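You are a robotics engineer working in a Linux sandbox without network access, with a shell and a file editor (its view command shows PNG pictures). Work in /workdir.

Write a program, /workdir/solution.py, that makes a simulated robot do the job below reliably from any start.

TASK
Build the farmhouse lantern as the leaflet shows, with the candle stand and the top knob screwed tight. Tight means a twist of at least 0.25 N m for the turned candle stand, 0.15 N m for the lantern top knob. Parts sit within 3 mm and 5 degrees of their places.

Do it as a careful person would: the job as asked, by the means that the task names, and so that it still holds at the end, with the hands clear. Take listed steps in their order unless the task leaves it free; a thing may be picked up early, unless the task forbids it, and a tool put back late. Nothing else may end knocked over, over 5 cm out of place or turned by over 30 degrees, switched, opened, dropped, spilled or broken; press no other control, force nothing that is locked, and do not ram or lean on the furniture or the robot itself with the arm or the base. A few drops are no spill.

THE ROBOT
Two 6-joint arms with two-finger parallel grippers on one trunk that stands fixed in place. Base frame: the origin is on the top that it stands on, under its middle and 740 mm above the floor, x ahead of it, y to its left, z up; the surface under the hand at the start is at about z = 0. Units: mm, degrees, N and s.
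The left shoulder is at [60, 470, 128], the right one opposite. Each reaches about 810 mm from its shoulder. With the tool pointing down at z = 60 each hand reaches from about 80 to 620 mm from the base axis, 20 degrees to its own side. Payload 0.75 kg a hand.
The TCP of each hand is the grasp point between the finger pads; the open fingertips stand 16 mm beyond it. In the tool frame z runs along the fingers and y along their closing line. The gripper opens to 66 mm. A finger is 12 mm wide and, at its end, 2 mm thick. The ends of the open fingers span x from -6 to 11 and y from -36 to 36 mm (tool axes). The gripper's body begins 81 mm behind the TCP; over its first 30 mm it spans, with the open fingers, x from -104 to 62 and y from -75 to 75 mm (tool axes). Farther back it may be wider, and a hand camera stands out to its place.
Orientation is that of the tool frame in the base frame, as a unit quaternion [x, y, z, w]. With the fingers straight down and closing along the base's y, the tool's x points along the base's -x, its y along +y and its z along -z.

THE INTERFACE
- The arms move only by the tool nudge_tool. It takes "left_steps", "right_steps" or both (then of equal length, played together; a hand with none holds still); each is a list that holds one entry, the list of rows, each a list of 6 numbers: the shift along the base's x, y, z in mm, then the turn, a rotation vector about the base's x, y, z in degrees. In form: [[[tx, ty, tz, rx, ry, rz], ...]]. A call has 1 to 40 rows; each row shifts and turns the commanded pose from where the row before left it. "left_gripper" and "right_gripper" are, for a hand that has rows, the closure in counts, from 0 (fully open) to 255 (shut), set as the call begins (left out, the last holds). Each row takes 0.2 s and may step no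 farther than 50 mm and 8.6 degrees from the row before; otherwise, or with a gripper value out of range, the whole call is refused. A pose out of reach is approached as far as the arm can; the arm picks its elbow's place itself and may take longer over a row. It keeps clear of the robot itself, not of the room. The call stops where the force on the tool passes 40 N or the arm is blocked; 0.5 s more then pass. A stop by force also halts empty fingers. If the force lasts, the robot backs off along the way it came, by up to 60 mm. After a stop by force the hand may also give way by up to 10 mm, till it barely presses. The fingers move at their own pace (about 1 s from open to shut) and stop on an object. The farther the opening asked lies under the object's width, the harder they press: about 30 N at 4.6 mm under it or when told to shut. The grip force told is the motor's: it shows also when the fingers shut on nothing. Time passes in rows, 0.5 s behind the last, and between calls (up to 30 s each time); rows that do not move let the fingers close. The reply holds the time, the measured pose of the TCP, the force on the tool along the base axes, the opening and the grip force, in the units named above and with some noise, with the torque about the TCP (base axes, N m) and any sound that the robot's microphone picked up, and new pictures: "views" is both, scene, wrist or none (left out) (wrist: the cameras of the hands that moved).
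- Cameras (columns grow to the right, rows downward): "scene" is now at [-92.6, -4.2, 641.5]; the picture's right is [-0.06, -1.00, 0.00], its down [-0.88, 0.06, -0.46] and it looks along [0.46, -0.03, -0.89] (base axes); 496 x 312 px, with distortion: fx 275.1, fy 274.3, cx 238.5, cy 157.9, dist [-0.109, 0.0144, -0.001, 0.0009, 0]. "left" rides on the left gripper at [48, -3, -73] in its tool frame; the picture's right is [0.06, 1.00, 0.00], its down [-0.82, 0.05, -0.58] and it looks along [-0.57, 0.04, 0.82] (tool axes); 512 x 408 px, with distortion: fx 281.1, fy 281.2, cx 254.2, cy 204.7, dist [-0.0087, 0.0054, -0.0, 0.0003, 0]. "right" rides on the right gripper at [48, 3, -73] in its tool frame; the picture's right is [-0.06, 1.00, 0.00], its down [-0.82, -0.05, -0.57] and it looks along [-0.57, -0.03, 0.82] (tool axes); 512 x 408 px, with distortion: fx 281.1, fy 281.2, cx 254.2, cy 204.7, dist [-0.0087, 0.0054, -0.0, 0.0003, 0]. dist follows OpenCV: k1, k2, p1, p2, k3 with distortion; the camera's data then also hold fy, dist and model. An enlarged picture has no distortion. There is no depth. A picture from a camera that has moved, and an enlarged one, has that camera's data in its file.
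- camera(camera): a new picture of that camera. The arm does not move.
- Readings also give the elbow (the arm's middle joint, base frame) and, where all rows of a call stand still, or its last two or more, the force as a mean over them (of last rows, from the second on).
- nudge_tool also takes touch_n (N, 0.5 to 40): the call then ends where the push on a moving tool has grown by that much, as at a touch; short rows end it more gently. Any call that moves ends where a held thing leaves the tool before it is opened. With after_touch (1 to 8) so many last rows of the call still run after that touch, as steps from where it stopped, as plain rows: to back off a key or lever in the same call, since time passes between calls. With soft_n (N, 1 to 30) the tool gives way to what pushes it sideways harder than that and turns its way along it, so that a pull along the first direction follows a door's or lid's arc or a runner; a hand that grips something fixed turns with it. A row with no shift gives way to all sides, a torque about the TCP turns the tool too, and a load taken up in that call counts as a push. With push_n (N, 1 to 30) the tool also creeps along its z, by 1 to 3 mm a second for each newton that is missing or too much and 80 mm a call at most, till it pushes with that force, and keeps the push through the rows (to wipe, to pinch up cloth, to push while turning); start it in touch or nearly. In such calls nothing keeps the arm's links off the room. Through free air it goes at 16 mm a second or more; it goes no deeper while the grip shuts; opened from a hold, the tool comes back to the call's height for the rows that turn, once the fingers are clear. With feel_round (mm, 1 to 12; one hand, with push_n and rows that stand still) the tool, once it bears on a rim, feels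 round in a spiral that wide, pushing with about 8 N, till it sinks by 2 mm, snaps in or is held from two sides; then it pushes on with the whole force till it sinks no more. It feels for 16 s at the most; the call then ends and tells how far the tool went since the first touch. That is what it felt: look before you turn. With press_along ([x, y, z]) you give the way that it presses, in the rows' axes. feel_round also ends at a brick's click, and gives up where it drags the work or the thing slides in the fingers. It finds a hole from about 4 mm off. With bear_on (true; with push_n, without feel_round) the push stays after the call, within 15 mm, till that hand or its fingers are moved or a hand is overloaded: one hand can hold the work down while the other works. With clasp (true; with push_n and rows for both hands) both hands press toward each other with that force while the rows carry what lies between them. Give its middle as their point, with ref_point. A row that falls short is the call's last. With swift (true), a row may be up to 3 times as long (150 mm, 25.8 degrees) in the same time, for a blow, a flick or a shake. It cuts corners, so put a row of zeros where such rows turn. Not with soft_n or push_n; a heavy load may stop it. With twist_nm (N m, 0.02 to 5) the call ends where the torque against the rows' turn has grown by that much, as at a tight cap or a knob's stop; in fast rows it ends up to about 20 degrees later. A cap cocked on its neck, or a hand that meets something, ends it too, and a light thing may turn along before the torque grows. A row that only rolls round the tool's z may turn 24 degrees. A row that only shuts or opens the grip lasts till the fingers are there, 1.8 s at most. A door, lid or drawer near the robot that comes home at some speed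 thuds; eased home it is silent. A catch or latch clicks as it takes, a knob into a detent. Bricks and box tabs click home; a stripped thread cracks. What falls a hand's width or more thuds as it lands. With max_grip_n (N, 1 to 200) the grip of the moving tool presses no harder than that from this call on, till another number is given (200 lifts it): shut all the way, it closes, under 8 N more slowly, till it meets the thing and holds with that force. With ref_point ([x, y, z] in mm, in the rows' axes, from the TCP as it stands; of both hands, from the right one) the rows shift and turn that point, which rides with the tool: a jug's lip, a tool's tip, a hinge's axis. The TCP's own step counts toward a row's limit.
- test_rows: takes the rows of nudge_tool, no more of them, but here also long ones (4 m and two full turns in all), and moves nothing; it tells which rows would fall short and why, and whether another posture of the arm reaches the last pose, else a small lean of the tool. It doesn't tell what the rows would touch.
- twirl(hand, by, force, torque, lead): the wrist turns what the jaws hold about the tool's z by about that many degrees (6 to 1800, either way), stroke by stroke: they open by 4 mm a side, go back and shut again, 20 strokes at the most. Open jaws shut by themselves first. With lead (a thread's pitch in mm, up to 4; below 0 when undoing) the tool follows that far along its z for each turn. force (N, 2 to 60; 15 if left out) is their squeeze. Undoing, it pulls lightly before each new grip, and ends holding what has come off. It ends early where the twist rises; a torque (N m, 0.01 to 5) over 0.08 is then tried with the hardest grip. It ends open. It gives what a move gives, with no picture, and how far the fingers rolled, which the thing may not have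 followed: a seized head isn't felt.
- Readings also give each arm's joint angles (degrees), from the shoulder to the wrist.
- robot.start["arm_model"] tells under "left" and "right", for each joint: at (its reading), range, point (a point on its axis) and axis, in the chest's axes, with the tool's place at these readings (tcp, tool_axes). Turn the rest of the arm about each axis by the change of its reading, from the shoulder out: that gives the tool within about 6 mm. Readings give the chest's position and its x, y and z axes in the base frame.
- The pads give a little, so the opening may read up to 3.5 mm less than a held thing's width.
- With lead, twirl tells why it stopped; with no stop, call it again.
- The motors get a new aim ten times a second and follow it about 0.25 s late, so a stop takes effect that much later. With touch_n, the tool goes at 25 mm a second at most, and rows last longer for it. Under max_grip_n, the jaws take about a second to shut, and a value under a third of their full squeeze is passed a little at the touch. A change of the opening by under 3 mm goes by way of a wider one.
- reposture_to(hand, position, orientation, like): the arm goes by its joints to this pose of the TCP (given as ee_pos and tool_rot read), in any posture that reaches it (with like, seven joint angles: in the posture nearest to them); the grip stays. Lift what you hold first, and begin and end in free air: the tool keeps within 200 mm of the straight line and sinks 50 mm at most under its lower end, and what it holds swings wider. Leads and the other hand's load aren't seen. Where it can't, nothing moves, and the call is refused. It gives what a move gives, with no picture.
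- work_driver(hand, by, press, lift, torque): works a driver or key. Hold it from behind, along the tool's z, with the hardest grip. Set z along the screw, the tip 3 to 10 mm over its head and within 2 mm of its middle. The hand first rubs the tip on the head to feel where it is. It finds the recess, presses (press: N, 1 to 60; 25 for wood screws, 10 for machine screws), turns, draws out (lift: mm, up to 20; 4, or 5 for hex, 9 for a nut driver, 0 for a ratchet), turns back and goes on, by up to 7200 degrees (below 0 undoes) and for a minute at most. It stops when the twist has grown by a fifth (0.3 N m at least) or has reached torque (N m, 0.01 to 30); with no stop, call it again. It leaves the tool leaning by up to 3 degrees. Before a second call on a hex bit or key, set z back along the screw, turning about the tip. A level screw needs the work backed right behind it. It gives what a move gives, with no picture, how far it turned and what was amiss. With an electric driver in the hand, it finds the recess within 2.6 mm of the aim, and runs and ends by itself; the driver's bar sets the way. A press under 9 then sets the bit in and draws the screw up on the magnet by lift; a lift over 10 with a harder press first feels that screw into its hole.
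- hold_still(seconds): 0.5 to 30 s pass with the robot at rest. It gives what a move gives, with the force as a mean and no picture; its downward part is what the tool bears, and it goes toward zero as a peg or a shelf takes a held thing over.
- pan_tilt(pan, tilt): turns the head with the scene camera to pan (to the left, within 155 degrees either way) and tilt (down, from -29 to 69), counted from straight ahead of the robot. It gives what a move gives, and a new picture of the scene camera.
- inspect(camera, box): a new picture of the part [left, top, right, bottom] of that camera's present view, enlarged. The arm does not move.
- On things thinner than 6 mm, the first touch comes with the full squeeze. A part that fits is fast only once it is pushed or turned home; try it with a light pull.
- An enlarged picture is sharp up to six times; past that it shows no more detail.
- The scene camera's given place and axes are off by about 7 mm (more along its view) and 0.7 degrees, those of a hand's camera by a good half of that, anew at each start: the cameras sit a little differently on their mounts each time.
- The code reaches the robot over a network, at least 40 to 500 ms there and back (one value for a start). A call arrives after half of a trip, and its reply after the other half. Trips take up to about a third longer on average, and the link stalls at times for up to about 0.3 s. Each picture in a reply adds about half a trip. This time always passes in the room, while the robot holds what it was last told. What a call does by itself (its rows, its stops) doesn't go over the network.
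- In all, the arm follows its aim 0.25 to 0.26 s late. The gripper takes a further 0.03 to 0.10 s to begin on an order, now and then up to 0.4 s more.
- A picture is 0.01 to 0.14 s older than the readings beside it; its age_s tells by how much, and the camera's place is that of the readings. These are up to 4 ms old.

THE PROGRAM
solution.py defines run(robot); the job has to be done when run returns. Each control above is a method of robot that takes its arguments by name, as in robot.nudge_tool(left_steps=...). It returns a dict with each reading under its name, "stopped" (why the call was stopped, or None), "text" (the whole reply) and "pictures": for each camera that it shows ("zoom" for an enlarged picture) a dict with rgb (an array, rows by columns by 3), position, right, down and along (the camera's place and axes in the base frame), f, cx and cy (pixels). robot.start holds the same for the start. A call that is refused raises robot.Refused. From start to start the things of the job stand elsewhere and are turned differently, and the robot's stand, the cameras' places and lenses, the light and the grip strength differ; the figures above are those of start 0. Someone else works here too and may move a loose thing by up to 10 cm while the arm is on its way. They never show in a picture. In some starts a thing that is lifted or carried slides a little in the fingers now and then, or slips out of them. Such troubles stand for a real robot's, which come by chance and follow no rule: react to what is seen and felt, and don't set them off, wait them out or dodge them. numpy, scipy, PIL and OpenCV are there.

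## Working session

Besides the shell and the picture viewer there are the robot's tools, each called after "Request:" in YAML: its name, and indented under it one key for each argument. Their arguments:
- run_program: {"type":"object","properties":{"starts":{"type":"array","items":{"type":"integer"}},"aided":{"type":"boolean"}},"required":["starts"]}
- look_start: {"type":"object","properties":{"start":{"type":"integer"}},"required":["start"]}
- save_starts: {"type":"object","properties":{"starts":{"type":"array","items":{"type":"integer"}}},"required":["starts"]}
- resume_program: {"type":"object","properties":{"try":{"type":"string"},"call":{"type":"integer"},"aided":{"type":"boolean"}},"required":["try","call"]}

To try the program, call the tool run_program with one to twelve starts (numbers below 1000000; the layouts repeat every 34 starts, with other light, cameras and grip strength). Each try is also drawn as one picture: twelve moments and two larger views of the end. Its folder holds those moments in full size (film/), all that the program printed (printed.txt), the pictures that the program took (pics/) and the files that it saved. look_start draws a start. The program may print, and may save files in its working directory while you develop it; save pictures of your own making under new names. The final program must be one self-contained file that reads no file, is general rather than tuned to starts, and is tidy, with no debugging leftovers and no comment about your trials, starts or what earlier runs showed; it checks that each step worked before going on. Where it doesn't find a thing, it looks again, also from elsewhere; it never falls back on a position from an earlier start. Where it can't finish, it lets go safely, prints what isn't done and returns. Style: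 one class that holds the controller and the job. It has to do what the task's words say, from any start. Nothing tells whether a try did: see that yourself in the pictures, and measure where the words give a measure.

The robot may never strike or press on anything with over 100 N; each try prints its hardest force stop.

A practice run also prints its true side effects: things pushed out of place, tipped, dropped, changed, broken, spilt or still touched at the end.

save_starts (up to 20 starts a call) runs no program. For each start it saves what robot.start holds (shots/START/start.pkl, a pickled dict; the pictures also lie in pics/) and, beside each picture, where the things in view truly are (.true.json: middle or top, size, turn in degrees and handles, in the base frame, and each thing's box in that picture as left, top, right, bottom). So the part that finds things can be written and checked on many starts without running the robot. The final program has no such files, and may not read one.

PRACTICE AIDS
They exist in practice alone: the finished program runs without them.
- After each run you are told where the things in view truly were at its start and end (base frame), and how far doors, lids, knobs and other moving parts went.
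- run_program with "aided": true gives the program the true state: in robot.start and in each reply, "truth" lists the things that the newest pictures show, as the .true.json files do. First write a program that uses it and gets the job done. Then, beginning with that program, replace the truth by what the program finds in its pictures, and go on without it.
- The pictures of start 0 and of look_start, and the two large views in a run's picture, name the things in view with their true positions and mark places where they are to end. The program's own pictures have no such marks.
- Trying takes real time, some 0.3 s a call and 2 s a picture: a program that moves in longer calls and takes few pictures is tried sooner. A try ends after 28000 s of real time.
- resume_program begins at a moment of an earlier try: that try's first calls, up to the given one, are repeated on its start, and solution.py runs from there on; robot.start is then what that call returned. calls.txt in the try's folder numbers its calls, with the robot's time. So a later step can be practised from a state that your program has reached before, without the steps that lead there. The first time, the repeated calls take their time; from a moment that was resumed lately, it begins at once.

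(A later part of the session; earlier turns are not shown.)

```bash
cd /workdir && cat src/c_vis.py src/d_arm.py
```

```text
# ---------------------------------------------------------------- seeing

class Node:
    """Something with a pose: a part, a hand or a camera. It rides on its parent."""

    def __init__(self, name, pose, shape=None, parent=None):
        self.name, self.local, self.shape, self.parent = name, pose, shape, parent

    pivot = np.zeros(3)  # the point about which a fit turns it, in its own frame
    axes = np.eye(3)  # the axes along and about which a fit moves it, in its parent's frame

    @property
    def pose(self):
        return self.local if self.parent is None else self.parent.pose @ self.local

    @pose.setter
    def pose(self, pose):
        self.local = pose if self.parent is None else inverse(self.parent.pose) @ pose

    @property
    def place(self):
        return self.pose[:3, 3]

    @property
    def size(self):
        return np.linalg.norm(self.shape.corners - self.shape.middle, axis=1).max()

    def may_hide(self, middle, size, eye):
        """Whether the node comes near the lines of sight to a ball of that size."""
        own = apply(self.pose, self.shape.middle) - eye
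        share = np.clip(own @ (middle - eye) / np.sum((middle - eye) ** 2), 0, 1)
        return np.linalg.norm(own - share * (middle - eye)) < self.size + size

    def nudge(self, step):
        step = np.r_[self.axes @ step[:3], self.axes @ step[3:]]
        self.local = stepped(self.local @ frame(self.pivot), step) @ frame(-self.pivot)

    def drift(self, before):
        """The nudge that has brought it here from an earlier pose on its parent."""
        step = step_between(before @ frame(self.pivot), self.local @ frame(self.pivot))
        return np.r_[step[:3] @ self.axes, step[3:] @ self.axes]

    def attach(self, parent):
        pose, self.parent, self.axes = self.pose, parent, np.eye(3)
        self.pose = pose

    def chain(self):
        return [self] + ([] if self.parent is None else self.parent.chain())


class View:
    """A picture without distortion, and the camera that took it."""

    def __init__(self, picture, camera):
        self.camera = camera
        self.f, self.middle = picture["f"], np.array([picture["cx"], picture["cy"]])
        self.rgb = np.ascontiguousarray(picture["rgb"])
        self.size = np.array(self.rgb.shape[1::-1])
        self.image = cv2.GaussianBlur(np.sqrt(self.rgb.astype(np.float32) + 8) * 20, (0, 0), 0.8)
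        self._strengths = None

    def project(self, points):
        local = apply(inverse(self.camera.pose), points)
        depth = np.maximum(local[..., 2], 1.0)
        return local[..., :2] / depth[..., None] * self.f + self.middle, depth

    def rays(self, pixels):
        pixels = np.atleast_2d(pixels)
        return np.c_[(pixels - self.middle) / self.f, np.ones(len(pixels))] @ self.camera.pose[:3, :3].T

    def on_plane(self, pixels, height):
        rays = self.rays(pixels)
        return self.camera.place + rays * ((height - self.camera.place[2]) / rays[:, 2:])

    def inside(self, pixels, margin=3):
        return np.all((pixels >= margin) & (pixels <= self.size - 1 - margin), axis=-1)

    def sample(self, pixels, image=None):
        pixels = pixels.astype(np.float32)
        return cv2.remap(self.image if image is None else image, pixels[..., 0], pixels[..., 1],
                         cv2.INTER_LINEAR, borderMode=cv2.BORDER_REPLICATE)

    def silhouette(self, body, margin=0):
        """The pixels that the body's convex hull covers, widened by the margin."""
        mask = np.zeros(self.size[::-1], np.uint8)
        hull = cv2.convexHull(np.round(self.project(apply(body.pose, body.shape.corners))[0]).astype(np.int32))
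        cv2.fillConvexPoly(mask, hull, 1)
        if margin:
            cv2.polylines(mask, [hull], True, int(margin > 0), 2 * abs(margin))
        return mask > 0

    def tint(self, body):
        """Log red / green, log green / blue and log brightness of the brighter pixels that the body covers."""
        colours = self.rgb[self.silhouette(body)].astype(float)
        if not len(colours):
            return np.zeros(3)
        logs = np.log(np.median(colours[np.argsort(colours.sum(axis=1))[int(0.6 * len(colours)):]], axis=0) + 1)
        return np.r_[-np.diff(logs), logs.mean()]

    def blank(self, body):
        """Takes the edges that a body accounts for out of further searches."""
        mask = self.silhouette(body, 2)
        for strength in self.strengths():
            strength[mask] = 0

    def strengths(self):
        """For each of twelve directions, how clearly an edge runs across it, from 0 to 1."""
        if self._strengths is None:
            gx, gy = (cv2.Sobel(self.image, cv2.CV_32F, *d, scale=1 / 8) for d in ((1, 0), (0, 1)))
            xx, xy, yy = (cv2.GaussianBlur((a * b).sum(axis=2), (0, 0), 0.7) for a, b in ((gx, gx), (gx, gy), (gy, gy)))
            size = np.sqrt(xx + yy)
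            ridge = size / (size + 1.0 + cv2.GaussianBlur(size, (0, 0), 5.0))
            self._strengths = []
            for angle in np.arange(12) * np.pi / 12:
                c, s = np.float32(np.cos(angle)), np.float32(np.sin(angle))
                share = (c * c * xx + 2 * c * s * xy + s * s * yy) / (xx + yy + 1e-6)
                self._strengths.append(ridge * (share ** 4 - 0.27))
        return self._strengths


class Outline:
    """The edges of a body that one view should show, and the edges found near them."""

    def __init__(self, view, body, others=()):
        self.view, self.body = view, body
        pose, eye = body.pose, view.camera.place
        own_eye = apply(inverse(pose), eye)
        points, tangents, valid = body.shape.edges(own_eye)
        pixels, depth = view.project(apply(pose, points))
        valid = valid & view.inside(pixels) & (depth > 15)
        valid &= np.linalg.norm(np.cross(tangents, unit(own_eye - points)), axis=1) > 0.25
        index = np.flatnonzero(valid)
        index = index[~body.shape.hides(points[index], own_eye)]
        middle, size = apply(pose, body.shape.middle), body.size
        for other in others:
            if other is not body and len(index) and other.may_hide(middle, size, eye):
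                into = inverse(other.pose)
                index = index[~other.shape.hides(apply(into @ pose, points[index]), apply(into, eye))]
        self.index, self.points = index, points[index]
        along = view.project(apply(pose, self.points + 0.1 * tangents[index]))[0] - pixels[index]
        self.normals = unit(along[:, ::-1] * [1, -1])
        self.pixels, self.scale = pixels[index], view.f / depth[index]
        self.found = self.quality = None

    def scores(self, low, high):
        """The mean edge strength under the outline for each whole-pixel shift from low to high."""
        strengths, size = self.view.strengths(), np.subtract(high, low) + 1
        total = np.zeros(size[::-1], np.float32)
        bins = np.round(np.arctan2(self.normals[:, 1], self.normals[:, 0]) * 12 / np.pi).astype(int) % 12
        width, height = self.view.size
        for (u, v), b in zip((np.round(self.pixels).astype(int) + low).tolist(), bins.tolist()):
            u0, v0, u1, v1 = max(u, 0), max(v, 0), min(u + size[0], width), min(v + size[1], height)
            if u1 > u0 and v1 > v0:
                total[v0 - v:v1 - v, u0 - u:u1 - u] += strengths[b][v0:v1, u0:u1]
        return total / max(len(bins), 1)

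    def snap(self, reach):
        """Takes the shift within reach (mm) that best lays the outline on the picture's edges."""
        span = int(np.clip(reach * np.median(self.scale), 2, 150))
        scores = self.scores((-span, -span), (span, span))
        grid = np.arange(-span, span + 1) / span
        scores *= 1 - 0.12 * (grid[None] ** 2 + grid[:, None] ** 2)
        shift = np.array(np.unravel_index(scores.argmax(), scores.shape)[::-1]) - span
        self.found = ((self.pixels + shift) * self.normals).sum(axis=1)[:, None]
        self.quality = np.ones_like(self.found)

    def search(self, reach):
        """Finds up to three edges across each point of the outline, within reach (mm)."""
        span = np.clip(reach * np.median(self.scale), 2.5, 40)
        across = np.arange(-span - 1, span + 1.01, 0.5)
        line = self.pixels[:, None] + across[:, None] * self.normals[:, None]
        sideways = self.normals[:, None, ::-1] * [1, -1]
        colours = sum(self.view.sample(line + k * sideways) for k in (-2.4, -1.2, 0, 1.2, 2.4)) / 5
        slope = np.linalg.norm(colours[:, 2:] - colours[:, :-2], axis=2)
        left, middle, right = slope[:, :-2], slope[:, 1:-1], slope[:, 2:]
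        peaks = np.where((middle > left) & (middle >= right) & self.view.inside(line[:, 2:-2], 1), middle, 0)
        offsets = across[2:-2] + 0.25 * (right - left) / np.maximum(2 * middle - left - right, 1e-6)
        best = np.argsort(-peaks, axis=1)[:, :3]
        peaks = np.take_along_axis(peaks, best, axis=1)
        self.found = (self.pixels * self.normals).sum(axis=1)[:, None] + np.take_along_axis(offsets, best, axis=1)
        self.quality = peaks ** 2 / (peaks ** 2 + 1.0) * np.sqrt(peaks / (peaks[:, :1] + 1e-6))

    def misses(self, width):
        """How far (mm) each point lies from its likeliest edge, and how much that edge counts."""
        pixels = self.view.project(apply(self.body.pose, self.points))[0]
        misses = (self.found - (pixels * self.normals).sum(axis=1)[:, None]) / self.scale[:, None]
        spread = np.maximum(width, 0.8 / self.scale)[:, None]
        weights = self.quality / (1 + (misses / spread) ** 2) ** 2
        rows, best = np.arange(len(misses)), weights.argmax(axis=1)
        return misses[rows, best], weights[rows, best]

    def gradients(self):
        """The points in the room, and for each the way in which a move changes its miss."""
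        points, camera = apply(self.body.pose, self.points), self.view.camera.pose
        local = apply(inverse(camera), points)
        inward = -(self.normals * local[:, :2]).sum(axis=1) / local[:, 2]
        return points, np.c_[self.normals, inward] @ camera[:3, :3].T

    @property
    def strength(self):
        return float(self.scores((-1, -1), (1, 1)).max()) if len(self.points) else 0.0

    @property
    def support(self):
        """The share of the outline that lies on edges of the picture."""
        if self.found is None or not len(self.points):
            return 0.0
        return float(np.mean(self.misses(0.5)[1] > 0.3))


def fit(pairs, free, others=(), reach=0.0, widths=(2.5, 1.2, 0.6, 0.35), first=None):
    """Moves the free nodes till the bodies' outlines lie on the edges in their views.

    pairs holds (view, body); free gives for each node how far its pose may be off, as six standard deviations
    along and about its axes; reach (mm) is how far to search at first, and first holds a step for the first
    node to begin with. Returns the outlines."""
    nodes = list(free)
    start = {node: node.local for node in nodes}
    stiffness = np.concatenate([1 / np.square(np.asarray(free[node], float)) for node in nodes])
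    outlines = []
    if first is not None:
        nodes[0].nudge(first)
    for width in ((None,) if reach else ()) + tuple(widths):
        outlines = [Outline(view, body, others) for view, body in pairs]
        usable = [outline for outline in outlines if len(outline.points) >= 6]
        for outline in usable:
            outline.snap(reach) if width is None else outline.search(2 * width)
        for _ in range(4):
            drift = np.concatenate([node.drift(start[node]) for node in nodes])
            matrix, vector = np.diag(stiffness), -stiffness * drift
            for outline in usable:
                misses, weights = outline.misses(1e3 if width is None else width)
                points, ways = outline.gradients()
                rows = np.zeros((len(points), 6 * len(nodes)))
                for i, node in enumerate(nodes):
                    sign = (node in outline.body.chain()) - (node in outline.view.camera.chain())
                    if sign:
                        axes = sign * (node.parent.pose[:3, :3] if node.parent else np.eye(3)) @ node.axes
                        levers = np.radians(np.cross(points - apply(node.pose, node.pivot), ways))
                        rows[:, 6 * i:6 * i + 6] = np.c_[ways @ axes, levers @ axes]
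                noise = 0.12 ** 2 + (0.4 / outline.scale) ** 2 + (3.0 if width is None else width / 3) ** 2
                weights = weights / noise * min(1.0, 60 / len(points))
                matrix += (rows.T * weights) @ rows
                vector += rows.T @ (weights * misses)
            for node, step in zip(nodes, np.linalg.solve(matrix, vector).reshape(-1, 6)):
                node.nudge(step)
    return outlines


def match(outlines):
    """How many points of the outlines lie closely on the edges found for them."""
    return sum(outline.misses(0.3)[1].sum() for outline in outlines if outline.found is not None)


def agreement(outlines):
    """The share of all the outlines' points that lie on edges."""
    return sum(o.support * len(o.points) for o in outlines) / max(sum(len(o.points) for o in outlines), 10)


def fit_anew(pairs, node, spread, others=(), reach=0.0, tries=10):
    """Fits one node from several first guesses, since like edges lie side by side, and keeps the best fit."""
    before, fits = node.local, []
    guesses = np.random.default_rng(0).normal(size=(tries // 2, 6)) * np.minimum(spread, [2, 2, 2, 5, 5, 5])
    for first in np.vstack([np.zeros(6), guesses, -guesses]):
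        node.local = before
        outlines = fit(pairs, {node: spread}, others, reach, (1.6, 0.8, 0.4), first)
        drift = node.drift(before)
        fits.append((match(outlines) * (1 - 0.01 * np.sum((drift / spread) ** 2)), drift))
    node.local = before
    return fit(pairs, {node: spread}, others, 0, (0.6, 0.35), max(fits, key=lambda item: item[0])[1])


def overhead(pictures, camera, f=640.0):
    """Joins pictures of the scene camera into one view that looks straight down from where it stands."""
    down = Node(camera.name, frame(camera.place, np.array([[0.0, -1, 0], [-1, 0, 0], [0, 0, -1]])))
    down.attach(camera)
    middle, size = np.array([1.2, 1.35]) * f, (int(2.4 * f), int(1.3 * f))
    total = np.zeros(size[::-1] + (4,), np.float32)
    for picture in pictures:
        rows, columns = (np.minimum(np.arange(n), np.arange(n)[::-1]) + 1.0 for n in picture["rgb"].shape[:2])
        weights = np.outer(rows, columns)[..., None]
        warp = lens(f, *middle) @ down.local[:3, :3].T @ inverse(lens(picture["f"], picture["cx"], picture["cy"]))
        total += cv2.warpPerspective(np.dstack([picture["rgb"] * weights, weights]).astype(np.float32), warp, size)
    rgb = total[..., :3] / np.maximum(total[..., 3:], 1e-3)
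    return View({"rgb": rgb.astype(np.uint8), "f": f, "cx": middle[0], "cy": middle[1]}, down)


def lens(f, cx, cy):
    return np.array([[f, 0, cx], [0, f, cy], [0, 0, 1]])


def spot(view, shape, rests, area, spacing, count=6):
    """The poses in the area (x from, to, y from, to) at which a shape's outline best matches the view.

    rests holds the poses that it may have at the origin. Returns up to count of them, well apart, best first."""
    middle = np.array([0, 0, shape.middle[2]])
    found = []
    for x, y, rest in itertools.product(np.arange(area[0] + spacing / 2, area[1] + spacing / 2, spacing),
                                        np.arange(area[2] + spacing / 2, area[3] + spacing / 2, spacing), rests):
        body = Node("guess", shifted(rest, [x, y, 0]), shape)
        anchor = apply(body.pose, middle)
        pixel = view.project(anchor)[0]
        if not view.inside(pixel, -20):
            continue
        outline = Outline(view, body)
        cell = view.project(anchor + box([-0.55 * spacing, 0.55 * spacing], [-0.55 * spacing, 0.55 * spacing], [0]))[0]
        low, high = (np.clip(np.round(corner - pixel), -150, 150).astype(int) for corner in (cell.min(0), cell.max(0)))
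        scores = outline.scores(low, high) * min(1.0, len(outline.points) / 30)
        shift = np.array(np.unravel_index(scores.argmax(), scores.shape)[::-1]) + low
        found.append((scores.max(), shifted(body.pose, view.on_plane(pixel + shift, anchor[2])[0] - anchor)))
    best = []
    for _, pose in sorted(found, key=lambda item: -item[0]):
        if all(np.linalg.norm(apply(pose, middle) - apply(other, middle)) > 12 for other in best):
            best.append(pose)
            if len(best) == count:
                break
    return best

# ---------------------------------------------------------------- the arms

def camera_pose(picture):
    left, _, right = np.linalg.svd(np.c_[picture["right"], picture["down"], picture["along"]])
    return frame(picture["position"], left @ right)


def tool(heading, tilt, roll=0.0):
    """The tool's axes when its fingers lean from straight down toward the heading."""
    return rot_z(heading) @ rot_y(180 - np.asarray(tilt)) @ rot_z(roll)


def backed(pose, distance):
    return pose @ frame([0, 0, -distance])


class Arm:
    """The kinematics of one arm, with what has been learnt of its errors, and its latest readings."""

    UPPER, FOREARM, WRIST = np.array([60.0, 0, 300]), 300.0, 199.7
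    LOW, HIGH = np.array([-168, -95, 28, -165, 12, -168]), np.array([168, 62, 168, 165, 121, 168])
    PLAY = np.array([0.1, 0.65, 0.36, 0.1, 0.12, 0.05])  # how far a joint's aim has to lead it against friction
    STIFFNESS = np.array([43, 265, 227, 10.4, 37, 10.4])  # of the joints, in N m per radian
    # the errors: six of the joints, then the hand's on the wrist, then the arm's place in the scene camera's world
    ERRORS = np.r_[np.zeros(8), 2.0, np.zeros(6)]
    ERROR_SPREAD = np.array([1, 1, 1.2, 2.5, 2, 2.5, 1, 1, 1, 0.3, 0.3, 0.01, 8, 8, 1])

    def __init__(self, name, start):
        side = 1 if name == "left" else -1
        self.name, self.side, self.shoulder = name, side, np.array([60.0, 470 * side, 128])
        self.errors, self.bias = self.ERRORS.copy(), np.zeros(6)
        self.hand, self.forearm = Node(name, np.eye(4)), Node("forearm", np.eye(4), SHAPES["forearm"])
        self.load = self.source = None  # what the hand holds, and the pose from which it took that up
        self.read(start)
        self.aim = self.joints
        self.lens = start["pictures"][name]
        self.camera = Node(name, inverse(self.links(self.joints)[2]) @ camera_pose(self.lens), parent=self.hand)
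        self.home = self.reading_for(frame([230, 520 * side, 330], tool(0, 10)))

    def read(self, reply):
        joints = np.delete(reply[f"{self.name}_joint angles"], 2) * [-self.side, 1, 1, -self.side, 1, -self.side]
        places = self.links(joints + np.vstack([np.zeros(6), np.eye(6) * 0.01]))[2][:, :3, 3]
        slopes = (places[1:] - places[0]) / 0.01
        self.joints = joints + slopes @ np.linalg.solve(slopes.T @ slopes + np.eye(3) * 2,
                                                        reply[f"{self.name}_ee_pos"] - places[0])
        self.opening, self.squeeze = reply[f"{self.name}_grip_width"], reply[f"{self.name}_gripper_force"]
        self.force, self.torque = (np.array(reply[f"{self.name}_{key}"]) for key in ("contact_force", "torque"))
        self.hand.pose, self.hand.shape = self.pose_at(self.joints), hand_shape(round(self.opening))
        waist, shoulder, elbow = (self.joints + self.errors[:6])[:3]
        self.forearm.pose = frame(self.links(self.joints + self.errors[:6])[0] + self.errors[12:],
                                  rot_z(waist) @ rot_y(shoulder + elbow - 90))

    def links(self, joints):
        """The elbow, the wrist and the tool's pose as the robot reckons them."""
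        waist, shoulder, elbow, twist, bend, roll = np.moveaxis(joints, -1, 0)
        upper = rot_z(waist) @ rot_y(shoulder)
        fore = upper @ rot_y(elbow - 90)
        axes = fore @ rot_x(twist) @ rot_y(bend) @ rot_x(roll) @ rot_y(90)
        middle = self.shoulder + upper @ self.UPPER
        wrist = middle + self.FOREARM * fore[..., 0]
        return middle, wrist, frame(wrist + self.WRIST * axes[..., 2], axes)

    def reading_for(self, pose):
        """The joint angles for a pose as the robot reckons it; beyond their range where it is out of reach."""
        x, y, z = np.moveaxis(pose[..., :3, 3] - self.WRIST * pose[..., :3, 2] - self.shoulder, -1, 0)
        upper, radial = np.linalg.norm(self.UPPER), np.hypot(x, y)
        span = np.where(radial > 100, np.minimum(np.hypot(radial, z), upper + self.FOREARM - 1), np.nan)
        crook = np.arctan2(self.UPPER[0], self.UPPER[2])
        shoulder = np.arctan2(radial, z) - crook - np.arccos((upper ** 2 + span ** 2 - self.FOREARM ** 2) / (2 * upper * span))
        elbow = np.pi + crook - np.arccos((upper ** 2 + self.FOREARM ** 2 - span ** 2) / (2 * upper * self.FOREARM))
        waist, shoulder, elbow = np.degrees([np.arctan2(y, x), shoulder, elbow])
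        rest = rot_y(90 - shoulder - elbow) @ rot_z(-waist) @ pose[..., :3, :3] @ rot_y(-90)
        twist, bend, roll = np.degrees([np.arctan2(rest[..., 1, 0], -rest[..., 2, 0]),
                                        np.arccos(np.clip(rest[..., 0, 0], -1, 1)),
                                        np.arctan2(rest[..., 0, 1], rest[..., 0, 2])])
        return np.stack([waist, shoulder, elbow, twist, bend, roll], axis=-1)

    def pose_at(self, joints):
        """Where the hand truly is at these readings."""
        pose = self.links(joints + self.errors[:6])[2] @ stepped(np.eye(4), self.errors[6:12])
        return stepped(shifted(pose, self.errors[12:]), self.bias)

    def joints_for(self, pose):
        """The readings at which the hand truly has the pose."""
        pose = shifted(stepped(pose, -self.bias), -self.errors[12:]) @ inverse(stepped(np.eye(4), self.errors[6:12]))
        return self.reading_for(pose) - self.errors[:6]

    def strain(self, joints):
        """How awkward postures are: 0 at ease, infinite where the arm cannot take them."""
        _, _, elbow, twist, bend, roll = np.moveaxis(joints, -1, 0)
        excess = np.maximum([(70 - elbow) / 17, (35 - bend) / 12, (bend - 100) / 12, (np.abs(twist) - 45) / 60,
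                             (np.abs(roll) - 90) / 50], 0)
        within = ((joints > self.LOW) & (joints < self.HIGH)).all(axis=-1)
        return np.where(within, (excess ** 2).sum(axis=0), np.inf)

    def bearing(self, path, weight):
        """The aims at which the hand presses down with that force at each posture of a path."""
        heights = self.links(path[:, None] + np.vstack([np.zeros(6), np.eye(6) * 0.01]))[2][..., 2, 3]
        levers = np.degrees((heights[:, 1:] - heights[:, :1]) / 0.01) / 1000
        return path - np.degrees(weight * levers / self.STIFFNESS)

    def rows(self, path):
        """The rows that lead the joints along a path, ahead of their friction, and then leave them at rest."""
        lead, last, aims = np.zeros(6), self.aim, [self.aim]
        for joints in path:
            lead = np.clip(lead + 4 * (joints - last), -self.PLAY, self.PLAY)
            aims.append(joints + lead * (len(aims) > 1))
            last = joints
        poses = self.links(np.array(aims + [aims[-1], aims[-1], last]))[2]
        return np.array([step_between(start, end) for start, end in zip(poses, poses[1:])])

    def paced(self, corners, speed):
        """Postures, one for each row, along straight lines between corners; the arm starts and stops softly."""
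        fine = np.vstack([np.linspace(a, b, 12, endpoint=False) for a, b in zip(corners, corners[1:])] + [corners[-1]])
        poses = self.links(fine)[2]
        steps = np.array([step_between(a, b) for a, b in zip(poses, poses[1:])])
        lengths = np.max([np.linalg.norm(steps[:, :3], axis=1) / 32, np.linalg.norm(steps[:, 3:], axis=1) / 5.8,
                          np.abs(np.diff(fine, axis=0)).max(axis=1) / 8], axis=0)
        along = np.r_[0, np.cumsum(lengths + 1e-9)] / speed
        count = int(along[-1] + 2.5)
        pace = np.minimum(np.minimum(np.arange(count) + 0.5, np.arange(count)[::-1] + 0.3) / 2, 1)
        marks = np.cumsum(pace) / pace.sum() * along[-1]
        return np.stack([np.interp(marks, along, column) for column in fine.T], axis=1)

    def line(self, start, end):
        """Postures on the straight way between two poses of the hand."""
        step = step_between(start, end)
        count = int(max(np.linalg.norm(step[:3]) / 15, np.linalg.norm(step[3:]) / 5)) + 2
        return self.joints_for(np.array([stepped(start, step * share) for share in np.linspace(0, 1, count)]))

    def body_points(self, joints, opening, carrying):
        """Points all over the hand, its load and the links at each posture, and the room that each needs."""
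        hand = hand_shape(round(opening)).cloud
        spare = [np.clip((8 - hand[:, 2]) * 0.06, 0, 5)]
        if carrying and self.load:
            hand = np.vstack([hand, apply(self.load.local, self.load.shape.cloud)])
            spare.append(np.zeros(len(self.load.shape.cloud)))
        elbow, wrist, _ = self.links(joints)
        shares = np.linspace(0, 1, 11)[:, None]
        links = [elbow[:, None] + shares * (end - elbow)[:, None] for end in (wrist, (elbow + self.shoulder) / 2)]
        return np.hstack([apply(self.pose_at(joints), hand)] + links), np.concatenate(spare + [np.full(22, 30.0)])
```

```bash
cd /workdir && cat src/e_job.py
```

```text
# ---------------------------------------------------------------- the job

PAD = np.array([3.5, 0, 10.0])  # the place between the fingertips at which parts are held
LYING = np.array([[0.0, 0, 1], [-1, 0, 0], [0, -1, 0]])
TABLE = (0, 700, -660, 700)
FIXED = 0.01
ON_TABLE = [30, 30, FIXED, FIXED, FIXED, 10]
SCENE_SPREAD = [7, 7, 15, 0.7, 0.7, 0.7]
HAND_SPREAD = [2, 2, 2, 0.3, 0.3, 0.3]
# log red / green, log green / blue and log brightness, less those of the lantern's floor; then how far they may be off
TINTS = {"votive": (-0.19, -0.12, 0.59, 0.09), "block": (-0.04, -0.03, -0.13, 0.12), "roof": (-0.28, -0.29, 0.49, 0.12),
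         "ring": (-0.3, 0.08, 0.0, 0.22), "bead": (-0.1, 0.03, 0.38, 0.09), "stand": (-0.24, -0.24, 0.63, 0.1),
         "knob": (-0.24, -0.23, 0.6, 0.09), "rib": (-0.24, -0.24, 0.8, 0.15)}


# For each part: what its place is reckoned from and how high over that it sits; the height and the width at which
# it is held; how high over its seat it enters its guide, and how high it has to be to pass over everything.
Part = collections.namedtuple("Part", "support seat grip width entry clear")
PARTS = {"dish": Part("floor", FLOOR_TOP, 11, 3, 14, 14), "stand": Part("floor", FLOOR_TOP + 3.5, 47, 58, 10.5, 13),
         "votive": Part("stand", 40, 31, 34, 14, 14), "chimney": Part("stand", 47.3, 46, 49, 7, 50),
         "rib": Part("floor", FLOOR_TOP - 23, None, 12.4, 23, 23), "block": Part("floor", 193.3, 11, 58, 13, 13),
         "roof": Part("block", 19, 12.5, 24, 49, 49), "ring": Part("block", 22, 9, 55, 15, 46),
         "bead": Part("block", 37, 11, 25, 31, 31), "knob": Part("block", 57, 24, 31, 11, 11)}
STEPS = ["dish", "stand", "votive", "chimney", "rib", "rib", "rib", "rib", "block", "roof", "ring", "bead", "knob"]
SEARCH_ORDER = ["rib", "stand", "roof", "block", "votive", "dish", "chimney", "ring", "knob", "bead"]
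# For the screwed parts: the twist that ends a stroke, how hard to press down meanwhile, and how hard for the last
# pull. That pull ends when the lantern turns along on the table, which the press makes take about twice the twist asked.
SCREWS = {"stand": (0.3, 11.0, 11.0), "knob": (0.2, 6.0, 2.0)}
THREAD = 5.5  # how high over its seat a screwed part rests before it is turned
# How far a part may be off in the fingers: across its axis, along their closing line and along its axis.
IN_HAND = [3, 0.4, 3, 2, 5, FIXED]
STEADY = [0.3, 0.3, 0.3, 2, 0.3, FIXED]
WOBBLE = {"floor": [1, 1, FIXED, FIXED, FIXED, 0.5], "rib": [0.2, 0.2, 0.3, 1, 1, 1], "block": [2, 2, 0.7, 0.7, 0.7, 1.5]}
STANDOFF = 70  # how far back along its fingers a hand waits and looks


@functools.lru_cache(maxsize=None)
def grasps(name):
    """The hand's poses on a part, in its frame: [like grasps, kinds], and what speaks against each kind."""
    if name == "rib":
        heights, tilts, sides = np.array(list(itertools.product((42, 50, 60, 72, 90, 110), range(40, 131, 10), (0, 1)))).T
        slopes = np.degrees(np.arctan(np.interp(heights, np.convolve(RIB_HEIGHTS, [0.5, 0.5], "valid"),
                                                np.diff(RIB_MIDDLES) / np.diff(RIB_HEIGHTS))))
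        points = np.c_[np.interp(heights, RIB_HEIGHTS, RIB_MIDDLES), 0 * heights, heights]
        axes = rot_y(slopes) @ tool(90 + 180 * sides, tilts)
        axes = np.concatenate([axes, axes @ rot_z(180)])
        poses = frame(np.tile(points, (2, 1)), axes) @ frame(-PAD)
        return poses[None], np.tile(((heights - 42) / 25) ** 2, 2)
    tilts = np.arange(-30, 81, 10)
    poses = frame(PARTS[name].grip * UP, tool(0, tilts))
    drawbacks = ((tilts - 25) / 35) ** 2
    if name == "dish":
        poses = np.concatenate([frame([0, 44.5 * side, PARTS[name].grip], tool(0, tilts)) for side in (1, -1)])
        drawbacks = np.tile(drawbacks, 2)
    turns = turned(range(0, 360, 90 if name == "block" else 15))
    return turns[:, None] @ poses @ frame(-PAD), drawbacks


def turned(angles):
    return frame(rotation=rot_z(np.array(angles, float)))


def opening_for(name, spare):
    return min(PARTS[name].width + 2 * spare, 66)


def closure(opening):
    return int(np.clip(255 - opening * 255 / 66, 0, 255))


def swung(pose, axis, angles):
    """A pose, or a stack of them, turned by each of the angles about an upright axis through a point."""
    turns = frame(axis) @ turned(angles) @ frame(-axis)
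    return turns.reshape((-1,) + (1,) * (pose.ndim - 2) + (4, 4)) @ pose


class Mishap(Exception):
    """A step did not go as planned."""


class LanternBuilder:
    """Holds the robot, all that is known of the things on the table, and the steps of the job."""

    def __init__(self, robot):
        self.robot = robot
        self.left, self.right = self.arms = [Arm(name, robot.start) for name in ("left", "right")]
        self.scene = self.scene_lens = self.floor = self.berth = None
        self.fixtures = [Node("pole", frame(), SHAPES["pole"])]
        self.fixtures += [Node("plinth", frame(arm.shoulder * [1, 1, 0]), SHAPES["plinth"]) for arm in self.arms]
        self.loose, self.built, self.tight, self.casts = [], [], [], {}
        self.random = np.random.default_rng(0)

    @property
    def bodies(self):
        return self.fixtures + self.loose + self.built

    @property
    def screens(self):
        """All that may stand in the way of a camera."""
        return self.bodies + [link for arm in self.arms for link in (arm.hand, arm.forearm)]

    @property
    def trays(self):
        return [body for body in self.fixtures if body.name == "tray"]

    @property
    def ribs(self):
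        return [body for body in self.built if body.name == "rib"]

    def part(self, name):
        """The part of that name in the lantern, if it is there."""
        return next((body for body in self.built if body.name == name), None)

    # ------------------------------------------------------------ moving

    def call(self, control, **arguments):
        try:
            reply = getattr(self.robot, control)(**arguments)
        except self.robot.Refused as refusal:
            raise Mishap(f"{control} was refused: {refusal}") from refusal
        if "left_ee_pos" in reply:
            for arm in self.arms:
                arm.read(reply)
                if arm.load and (arm.opening < PARTS[arm.load.name].width / 2 or "left the tool" in (reply["stopped"] or "")):
                    body, arm.load, arm.aim = arm.load, None, arm.joints
                    self.forget(body)
                    raise Mishap(f"the {body.name} slipped out of the fingers")
        return reply

    def drive(self, paths, opening=None, pressing=False, **options):
        """Plays a path of postures for each arm, and learns from where it ends, unless it is pressing on something."""
        rows = {arm: arm.rows(path) for arm, path in paths.items()}
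        count = max(map(len, rows.values()))
        rows = np.array([np.vstack([own, np.zeros((count - len(own), 6))]) for own in rows.values()])
        shares = np.maximum(np.linalg.norm(rows[..., :3], axis=2) / 49, np.linalg.norm(rows[..., 3:], axis=2) / 8.5)
        shares = shares.max(axis=0).astype(int) + 1
        rows = np.repeat(rows / shares[:, None], shares, axis=1)
        if opening is not None:
            options.update({f"{arm.name}_gripper": closure(opening) for arm in paths})
        for first in range(0, rows.shape[1], 40):
            steps = {f"{arm.name}_steps": [own[first:first + 40].tolist()] for arm, own in zip(paths, rows)}
            stopped = self.call("nudge_tool", **steps, **options)["stopped"]
            if stopped:
                break
        for arm, path in paths.items():
            trust = 1 if stopped else 0 if pressing else 1 if np.abs(path[-1] - arm.aim).max() > 4 else 0.55
            arm.aim = path[-1] + trust * (arm.joints - path[-1])
        return stopped

    def glide(self, arm, pose, speed=0.6, **options):
        """Moves the hand straight to a pose."""
        corners = arm.line(arm.pose_at(arm.aim), pose)
        if not np.isfinite(corners).all() or np.abs(np.diff(corners, axis=0)).max() > 45:
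            raise Mishap(f"the {arm.name} hand cannot go straight there")
        return self.drive({arm: arm.paced(corners, speed)}, **options)

    def retreat(self, arm, shift):
        """Shifts the hand that far, or as much of the way as the arm can follow."""
        for share in (1, 0.7, 0.4, 0.2):
            goal = shifted(arm.hand.pose, share * shift)
            if arm.strain(arm.line(arm.hand.pose, goal)).max() < arm.strain(arm.joints) + 8:
                break
        self.glide(arm, goal)

    def settle(self, arm, pose, within, point=PAD):
        """Brings the hand to a pose in free air, and corrects till a point that rides on it is within (mm)."""
        for _ in range(4):
            if self.glide(arm, pose):
                raise Mishap(f"the {arm.name} hand met something")
            miss = apply(arm.hand.pose, point) - apply(pose, point)
            if np.linalg.norm(miss * [1, 1, 0.5]) < within:
                break

    def grip(self, arm, opening):
        """Sets the fingers and waits till they are there. As they open, the arm ceases to press."""
        rows = np.zeros((int(abs(arm.opening - opening) / 14) + 3, 6))
        if opening:
            rows[:2] = step_between(*arm.links(np.array([arm.aim, arm.joints]))[2]) / 2
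            arm.aim = arm.joints
        self.call("nudge_tool", **{f"{arm.name}_steps": [rows.tolist()], f"{arm.name}_gripper": closure(opening)})

    def all_gaps(self, arm, joints, opening, carrying=False, close=(), without=(), ground=TRAY_BED):
        """For each posture, the gaps between the arm and each body, and last that to the ground.

        Gaps to the close bodies, whose places are known well, count sixfold, and so does then that to the ground."""
        points, spare = arm.body_points(joints, opening, carrying)
        bodies = [body for body in self.bodies if body is not arm.load and body not in without]
        gaps = np.full((len(joints), len(bodies) + 1), float(SIGHT))
        gaps[:, -1] = np.minimum((points[..., 2] - ground - spare).min(axis=1) * (6 if close else 1), SIGHT)
        low, high = points.min(axis=1), points.max(axis=1)
        for body, column in zip(bodies, gaps.T):
            corners = apply(body.pose, body.shape.corners)
            start, end = corners.min(axis=0) - 2 * SIGHT, corners.max(axis=0) + 2 * SIGHT
            near = np.flatnonzero(((high > start) & (low < end)).all(axis=1) & (gaps[:, -1] > -SIGHT))
            posture, point = np.nonzero(((points[near] > start) & (points[near] < end)).all(axis=2))
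            if len(point):
                distances = body.shape.distance(apply(inverse(body.pose), points[near[posture], point]))
                np.minimum.at(column, near[posture], (distances - spare[point]) * (6 if body in close else 1))
        return gaps

    def gaps(self, arm, joints, opening, carrying=False, **room):
        """The narrowest gap between the arm and anything else at each posture."""
        return self.all_gaps(arm, joints, opening, carrying, **room).min(axis=1)

    def costs(self, arm, stages, opening, **room):
        """How good each of a stack of manoeuvres is; stages holds a stack of poses for each of their stages."""
        joints = arm.joints_for(np.array(stages))
        costs = arm.strain(joints).max(axis=0)
        costs[np.abs(np.diff(joints, axis=0)).max(axis=(0, -1), initial=0) > 70] = np.inf
        gaps = np.full(costs.shape, float(SIGHT))
        for stage in joints:
            left = np.flatnonzero(np.isfinite(costs) & (gaps > 1))
            for part in np.array_split(left, len(left) // 200 + 1):
                if len(part):
                    gaps.flat[part] = np.minimum(gaps.flat[part], self.gaps(arm, stage.reshape(-1, 6)[part], opening, **room))
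        return np.where(gaps > 1, costs + (np.maximum(12 - gaps, 0) / 5) ** 2, np.inf)

    def route(self, arm, goal, opening):
        """Corners of a free way from the present posture to the goal, by way of other postures where needed."""
        ends = np.array([arm.aim, goal])
        end_gaps, end_places = self.all_gaps(arm, ends, opening, True), arm.pose_at(ends)[:, :3, 3]

        def free(start, end):
            joints = np.linspace(start, end, int(np.abs(end - start).max() / 2) + 2)
            away = np.linalg.norm(arm.pose_at(joints)[:, None, :3, 3] - end_places, axis=2)
            needed = np.minimum((np.minimum(end_gaps, 6) - 2 + 0.12 * away[..., None]).min(axis=1), 20)
            return (self.all_gaps(arm, joints, opening, True) >= needed).all()

        if free(*ends):
            return ends
        exits = arm.joints_for(np.concatenate([shifted(backed(arm.pose_at(ends), back), rise * UP)
                                               for back in (0, 30, 70, 130) for rise in (0, 40, 100, 200) if back + rise]))
        exits = np.vstack([exits[arm.strain(exits) < 12], arm.home])
        exits = exits[self.gaps(arm, exits, opening, True) > end_gaps.min()]
        for spread in (0.5, 1.0, 1.5):
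            between = ends[0] + self.random.random((120, 1)) * (ends[1] - ends[0]) - [0, 15 * spread, 0, 0, 0, 0]
            between += self.random.normal(size=(120, 6)) * [20, 20, 20, 20, 20, 15] * spread
            between = between[arm.strain(between) < 6]
            nodes = np.vstack([ends, exits, between[self.gaps(arm, between, opening, True) > 22]])
            lengths = np.linalg.norm((nodes[:, None] - nodes) * [1.5, 1.5, 1.2, 0.6, 0.6, 0.4], axis=2) + 10
            tested = np.zeros(lengths.shape, bool)
            for _ in range(250):
                previous, way = dijkstra(lengths, indices=1, return_predecessors=True)[1], [0]
                while way[-1] != 1 and previous[way[-1]] >= 0:
                    way.append(previous[way[-1]])
                for a, b in zip(way, way[1:]):
                    if not tested[a, b] and not free(nodes[a], nodes[b]):
                        lengths[a, b] = lengths[b, a] = 0
                        break
                    tested[a, b] = tested[b, a] = True
                else:
                    if way[-1] == 1:
                        return nodes[way]
                    break
        raise Mishap(f"no free way for the {arm.name} arm")

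    def travel(self, arm, goal, opening=None):
        """Takes an arm to a posture, clear of everything, and sets its fingers there. The other arm makes room first."""
        other = self.arms[arm is self.left]
        if goal is not arm.home and np.abs(other.joints - other.home).max() > 10:
            self.travel(other, other.home)
        if self.drive({arm: arm.paced(self.route(arm, goal, arm.opening), 0.8 if arm.load else 1.0)}):
            raise Mishap(f"the {arm.name} arm met something on its way")
        if opening and abs(opening - arm.opening) > 1.5:
            self.drive({arm: [arm.aim] * int(abs(opening - arm.opening) / 14 + 1)}, opening)

    # ------------------------------------------------------------ looking

    def picture(self, camera, points, margin=12.0):
        """An enlarged view of those of the points that the camera can see."""
        wide = {arm.camera: arm.lens for arm in self.arms}.get(camera, self.scene_lens)
        size, local = np.array(wide["rgb"].shape[1::-1]), apply(inverse(camera.pose), points)
        depth = np.maximum(local[:, 2:], 20)
        slopes = np.clip(local[:, :2] / depth, -1.1, 1.1)
        squared = (slopes ** 2).sum(axis=1, keepdims=True)
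        pixels = slopes * (1 + wide["dist"][0] * squared + wide["dist"][1] * squared ** 2) * wide["f"] + [wide["cx"], wide["cy"]]
        spare = margin * wide["f"] / depth
        low, high = np.clip((pixels - spare).min(axis=0), 0, size), np.clip((pixels + spare).max(axis=0), 0, size)
        half = size / 2 * max(((high - low) / size).max(), 1 / 6)
        middle = np.clip((low + high) / 2, half, size - half)
        reply = self.call("inspect", camera=camera.name, box=np.r_[middle - half, middle + half].round(1).tolist())
        return View(reply["pictures"]["zoom"], camera)

    def picture_of(self, camera, bodies, margin=12.0):
        return self.picture(camera, np.vstack([apply(body.pose, body.shape.corners) for body in bodies]), margin)

    def fit(self, pairs, free, **options):
        return fit(pairs, free, self.screens, **options)

    def fit_anew(self, pairs, node, spread, reach=0.0, tries=10):
        return fit_anew(pairs, node, np.array(spread), self.screens, reach, tries)

    def tiles(self):
        boxes = [[left, top, left + 145, top + 91] for top in (30, 105, 180) for left in (0, 117, 234, 351)]
        return [self.call("inspect", camera="scene", box=tile)["pictures"]["zoom"] for tile in boxes]

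    def ground(self, place):
        """The height of what a thing at this place stands on."""
        inside = [(np.abs(apply(inverse(tray.pose), place)[:2]) < [150, 130]).all() for tray in self.trays]
        return TRAY_BED if any(inside) else 0.0

    def likeness(self, outline):
        """How well a fitted outline and the colour within it match the body, from 0 to about 0.4."""
        view, body = outline.view, outline.body
        score = outline.strength * min(1.0, len(outline.points) / 30)
        if body.name in TINTS and view.camera.name in self.casts:
            *tint, leeway = TINTS[body.name]
            off = np.linalg.norm((view.tint(body) - self.casts[view.camera.name] - tint) * [1, 1, 0.3])
            score *= 1.2 / (1 + (off / leeway / (1 if view.camera.name == "scene" else 2)) ** 4)
        return score

    def crowded(self, body):
        """Whether the body would stand where something else is."""
        points = apply(body.pose, body.shape.middle + (body.shape.cloud - body.shape.middle) * 0.5)
        points = np.vstack([points, points * [1, 1, 0] + 9 * UP])
        return any(other.shape.distance(apply(inverse(other.pose), points)).min() < -1
                   for other in self.bodies)

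    def find(self, name, view, rests, area, spacing, rough=None, widths=(2.5, 1.2, 0.6)):
        """The likeliest place of a thing that lies on the table or in a tray, and its likeness."""
        best = (0.0, None)
        for pose in spot(rough or view, SHAPES[name], rests, area, spacing, 20 if name in ("knob", "bead") else 6):
            body = Node(name, pose, SHAPES[name])
            if not rough:
                middle = apply(pose, body.shape.middle)
                body.pose = shifted(pose, (view.camera.place - middle) * self.ground(middle) / (view.camera.place - middle)[2])
            likeness = self.likeness(fit([(view, body)], {body: ON_TABLE}, widths=widths)[0])
            if likeness > best[0] and (rough or not self.crowded(body)):
                best = (likeness, body)
        return best

    def overview(self):
        """A fine and a rough view of the whole table from above."""
        tiles = self.tiles()
        return overhead(tiles, self.scene), overhead(tiles, self.scene, 260.0)

    def survey(self):
        """Finds everything on the table, and with it the true place of the scene camera."""
        self.drive({arm: arm.paced([arm.aim, arm.home], 1.0) for arm in self.arms}, 66)
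        self.scene_lens = self.call("pan_tilt", pan=0, tilt=58)["pictures"]["scene"]
        self.scene = Node("scene", camera_pose(self.scene_lens))
        view, rough = self.overview()
        pose = spot(rough, SHAPES["floor"], turned(range(0, 90, 5)), (60, 540, -240, 300), 160, 1)[0]
        self.floor = Node("floor", pose, SHAPES["floor"])
        free = {self.scene: SCENE_SPREAD, self.floor: ON_TABLE}
        if fit([(view, self.floor)], free, widths=(5, 2.5, 1.2, 0.6))[0].support < 0.6:
            raise Mishap("the lantern floor was not found")
        self.built, self.berth = [self.floor], self.floor.place
        self.casts["scene"] = view.tint(self.floor)
        for body in self.fixtures[1:] + [self.floor]:
            rough.blank(body)
        for name, rests, area, spacing, least in (
                ("leaflet", turned(range(-12, 13, 4)), (460, 620, -200, 280), 80, 0.25),
                ("tray", turned(np.arange(-15, 16, 2.5)), (220, 460, 180, 500), 160, 0.2),
                ("tray", turned(np.arange(-15, 16, 2.5)), (220, 460, -480, -160), 160, 0.2)):
            likeness, body = self.find(name, view, rests, area, spacing, rough, (6, 3, 1.5))
            if likeness > least:
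                self.fixtures.append(body)
        self.find_loose(view, ["rib"])
        known = [self.floor] + self.trays + self.loose
        free = {self.scene: SCENE_SPREAD, **{body: ON_TABLE for body in known}}
        fit([(view, body) for body in known], free, widths=(3, 2, 1.2, 0.6, 0.35))
        self.find_loose(view, SEARCH_ORDER)

    def count(self, name):
        return sum(body.name == name for body in self.bodies)

    def forget(self, body):
        for group in (self.loose, self.built):
            if body in group:
                group.remove(body)

    def find_loose(self, view, names):
        """Searches the table for those of the named parts whose places are not known."""
        for body in self.bodies:
            if body.name not in ("tray", "pole"):
                view.blank(body)
        for name in names:
            for _ in range(STEPS.count(name) - self.count(name)):
                if name == "rib":
                    search = shifted(turned(range(-12, 13, 2)) @ frame(rotation=LYING), 8 * UP), (120, 360, 100, 580), 120
                else:
                    search = (turned(np.arange(0, 90, 7.5)), TABLE, 140) if name == "block" else (turned([0]), TABLE, 70)
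                likeness, body = self.find(name, view, *search)
                if likeness > (0.25 if name in ("rib", "stand", "roof", "block") else 0.12):
                    self.loose.append(body)
                    view.blank(body)

    def resurvey(self):
        """Looks whether the loose parts still are where they were, and searches for those that are not."""
        self.look_at_floor()
        view = self.overview()[0]
        for body in list(self.loose):
            trial = Node(body.name, body.pose, body.shape)
            outline = fit([(view, trial)], {trial: ON_TABLE}, reach=10, widths=(1.2, 0.6))[0]
            if self.likeness(outline) < 0.15 or np.linalg.norm(trial.place - body.place) > 6:
                self.forget(body)
        self.find_loose(view, SEARCH_ORDER)

    def measure_floor(self, view, reach):
        """Fits the floor, with all that stands on it, and tells how well that matches the view."""
        self.fit([(view, self.floor)], {self.floor: ON_TABLE}, reach=reach, widths=(2.5, 1.2))
        plain = [body for body in self.built if body.name in ("floor", "stand")]
        outlines = self.fit([(view, body) for body in plain], {self.floor: ON_TABLE}, widths=(1.2, 0.6, 0.35))
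        return max(agreement(outlines), outlines[0].support * min(1.0, len(outlines[0].points) / 120))

    def look_at_floor(self):
        """Measures the floor anew with the scene camera and tells how far it has moved."""
        before = self.floor.pose
        best = self.measure_floor(self.picture_of(self.scene, [self.floor]), 6), self.floor.pose
        if best[0] < 0.6:
            view, (x, y, _) = self.picture_of(self.scene, [self.floor], 110), before[:3, 3]
            rests = frame(rotation=rot_z(np.arange(-45, 45, 3.0)) @ before[:3, :3])
            self.floor.pose = spot(view, self.floor.shape, rests, (x - 120, x + 120, y - 120, y + 120), 60, 1)[0]
            self.fit([(view, self.floor)], {self.floor: ON_TABLE}, widths=(5, 2.5, 1.2))
            other = self.measure_floor(self.picture_of(self.scene, [self.floor]), 6), self.floor.pose
            best = max(best, other, key=lambda item: item[0])
        if best[0] < 0.4:
            self.floor.pose = before
            raise Mishap("the lantern floor is out of sight")
        self.floor.pose = best[1]
        return np.linalg.norm(self.floor.place - before[:3, 3])

    # ------------------------------------------------------------ calibrating

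    def calibrate_cameras(self):
        """Finds where each hand's camera sits from the edges of the fingers in its pictures."""
        pairs = {arm: [] for arm in self.arms}
        for opening in (66, 20):
            self.drive({arm: [arm.aim] * 4 for arm in self.arms}, opening)
            for arm in self.arms:
                fingers = Node("fingers", np.eye(4), finger_edges(arm.opening), arm.hand)
                pairs[arm].append((self.picture(arm.camera, apply(arm.hand.pose, fingers.shape.lines[:, 1]), 30), fingers))
        for arm in self.arms:
            fit(pairs[arm], {arm.camera: [3, 3, 3, 0.3, 0.3, 0.3]}, reach=9)

    def viewpoints(self, arm, count):
        """Postures, as unlike each other as may be, in which the hand's camera looks at the floor."""
        heading, elevation, roll, distance = np.array(list(itertools.product(
            heading_of(self.floor.place - arm.shoulder) + np.arange(-60, 61, 30), (35, 50, 65, 80),
            (-100, -50, 0, 50, 100), (240, 310)))).T
        axes = tool(heading, 90 - elevation, roll) @ rot_y(25)
        poses = frame(self.floor.place - tool(heading, 90 - elevation)[..., 2] * distance[:, None]
                      - axes @ arm.camera.local[:3, 3], axes)
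        joints = arm.joints_for(poses)
        joints = joints[arm.strain(joints) < 2]
        joints = joints[self.gaps(arm, joints, 66) >= SIGHT - 1]
        chosen = [joints[np.abs(joints - joints.mean(axis=0)).sum(axis=1).argmin()]]
        while len(chosen) < count:
            unlike = np.linalg.norm((joints[:, None] - chosen) * [2, 2, 2, 1, 1, 0.4], axis=2).min(axis=1)
            chosen.append(joints[unlike.argmax()])
        ordered = [chosen.pop(0)]
        while chosen:
            ordered.append(chosen.pop(int(np.abs(np.array(chosen) - ordered[-1]).max(axis=1).argmin())))
        return ordered

    def sight_floor(self, arm):
        """The hand's true pose, from a picture of the floor; None where that does not show it well."""
        view, reckoned = self.picture_of(arm.camera, [self.floor], 45), arm.hand.pose
        best = (0.6, None)
        for angle in (0, 4, -4, 8, -8):
            arm.hand.pose = frame(self.floor.place, rot_z(angle)) @ shifted(reckoned, -self.floor.place)
            free = {arm.hand: [10, 10, 10, 3, 3, 3]}
            self.fit([(view, self.floor)], free, reach=45, widths=(8, 5, 3))
            support = self.fit([(view, self.floor)], free, reach=8)[0].support
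            if support > best[0]:
                best = (support, arm.hand.pose)
                self.casts[arm.name] = view.tint(self.floor)
            if support > 0.72:
                break
        arm.hand.pose = reckoned
        return best[1]

    def solve_errors(self, sightings):
        """Fits the errors of both arms to pairs of readings and true poses."""
        def misses(values):
            terms = [((values.reshape(2, -1) - Arm.ERRORS) / Arm.ERROR_SPREAD).ravel(), (values[12:14] - values[27:29]) * 2]
            for arm, errors in zip(self.arms, values.reshape(2, -1)):
                arm.errors = errors.copy()
                for joints, true in sightings[arm]:
                    floor = frame(apply(inverse(true), self.floor.place))
                    terms.append(step_between(true @ floor, arm.pose_at(joints) @ floor) / [0.7, 0.7, 0.7, 0.25, 0.25, 0.25])
            return np.concatenate(terms)

        result = least_squares(misses, np.r_[self.left.errors, self.right.errors], loss="soft_l1", f_scale=2, diff_step=None)
        return misses(result.x)

    def calibrate_arms(self):
        """Learns how the hands' true poses differ from the readings."""
        sightings = {arm: [] for arm in self.arms}
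        for arm in self.arms:
            for _ in range(3):
                sightings[arm] = []
                for joints in self.viewpoints(arm, 7):
                    self.travel(arm, joints, 66)
                    true = self.sight_floor(arm)
                    if true is not None:
                        sightings[arm].append((arm.joints, true))
                        self.solve_errors(sightings)
                self.travel(arm, arm.home)
                if self.look_at_floor() < 1.5 and len(sightings[arm]) >= 5:
                    break
            else:
                raise Mishap(f"the {arm.name} arm could not be calibrated")
        return sightings
```

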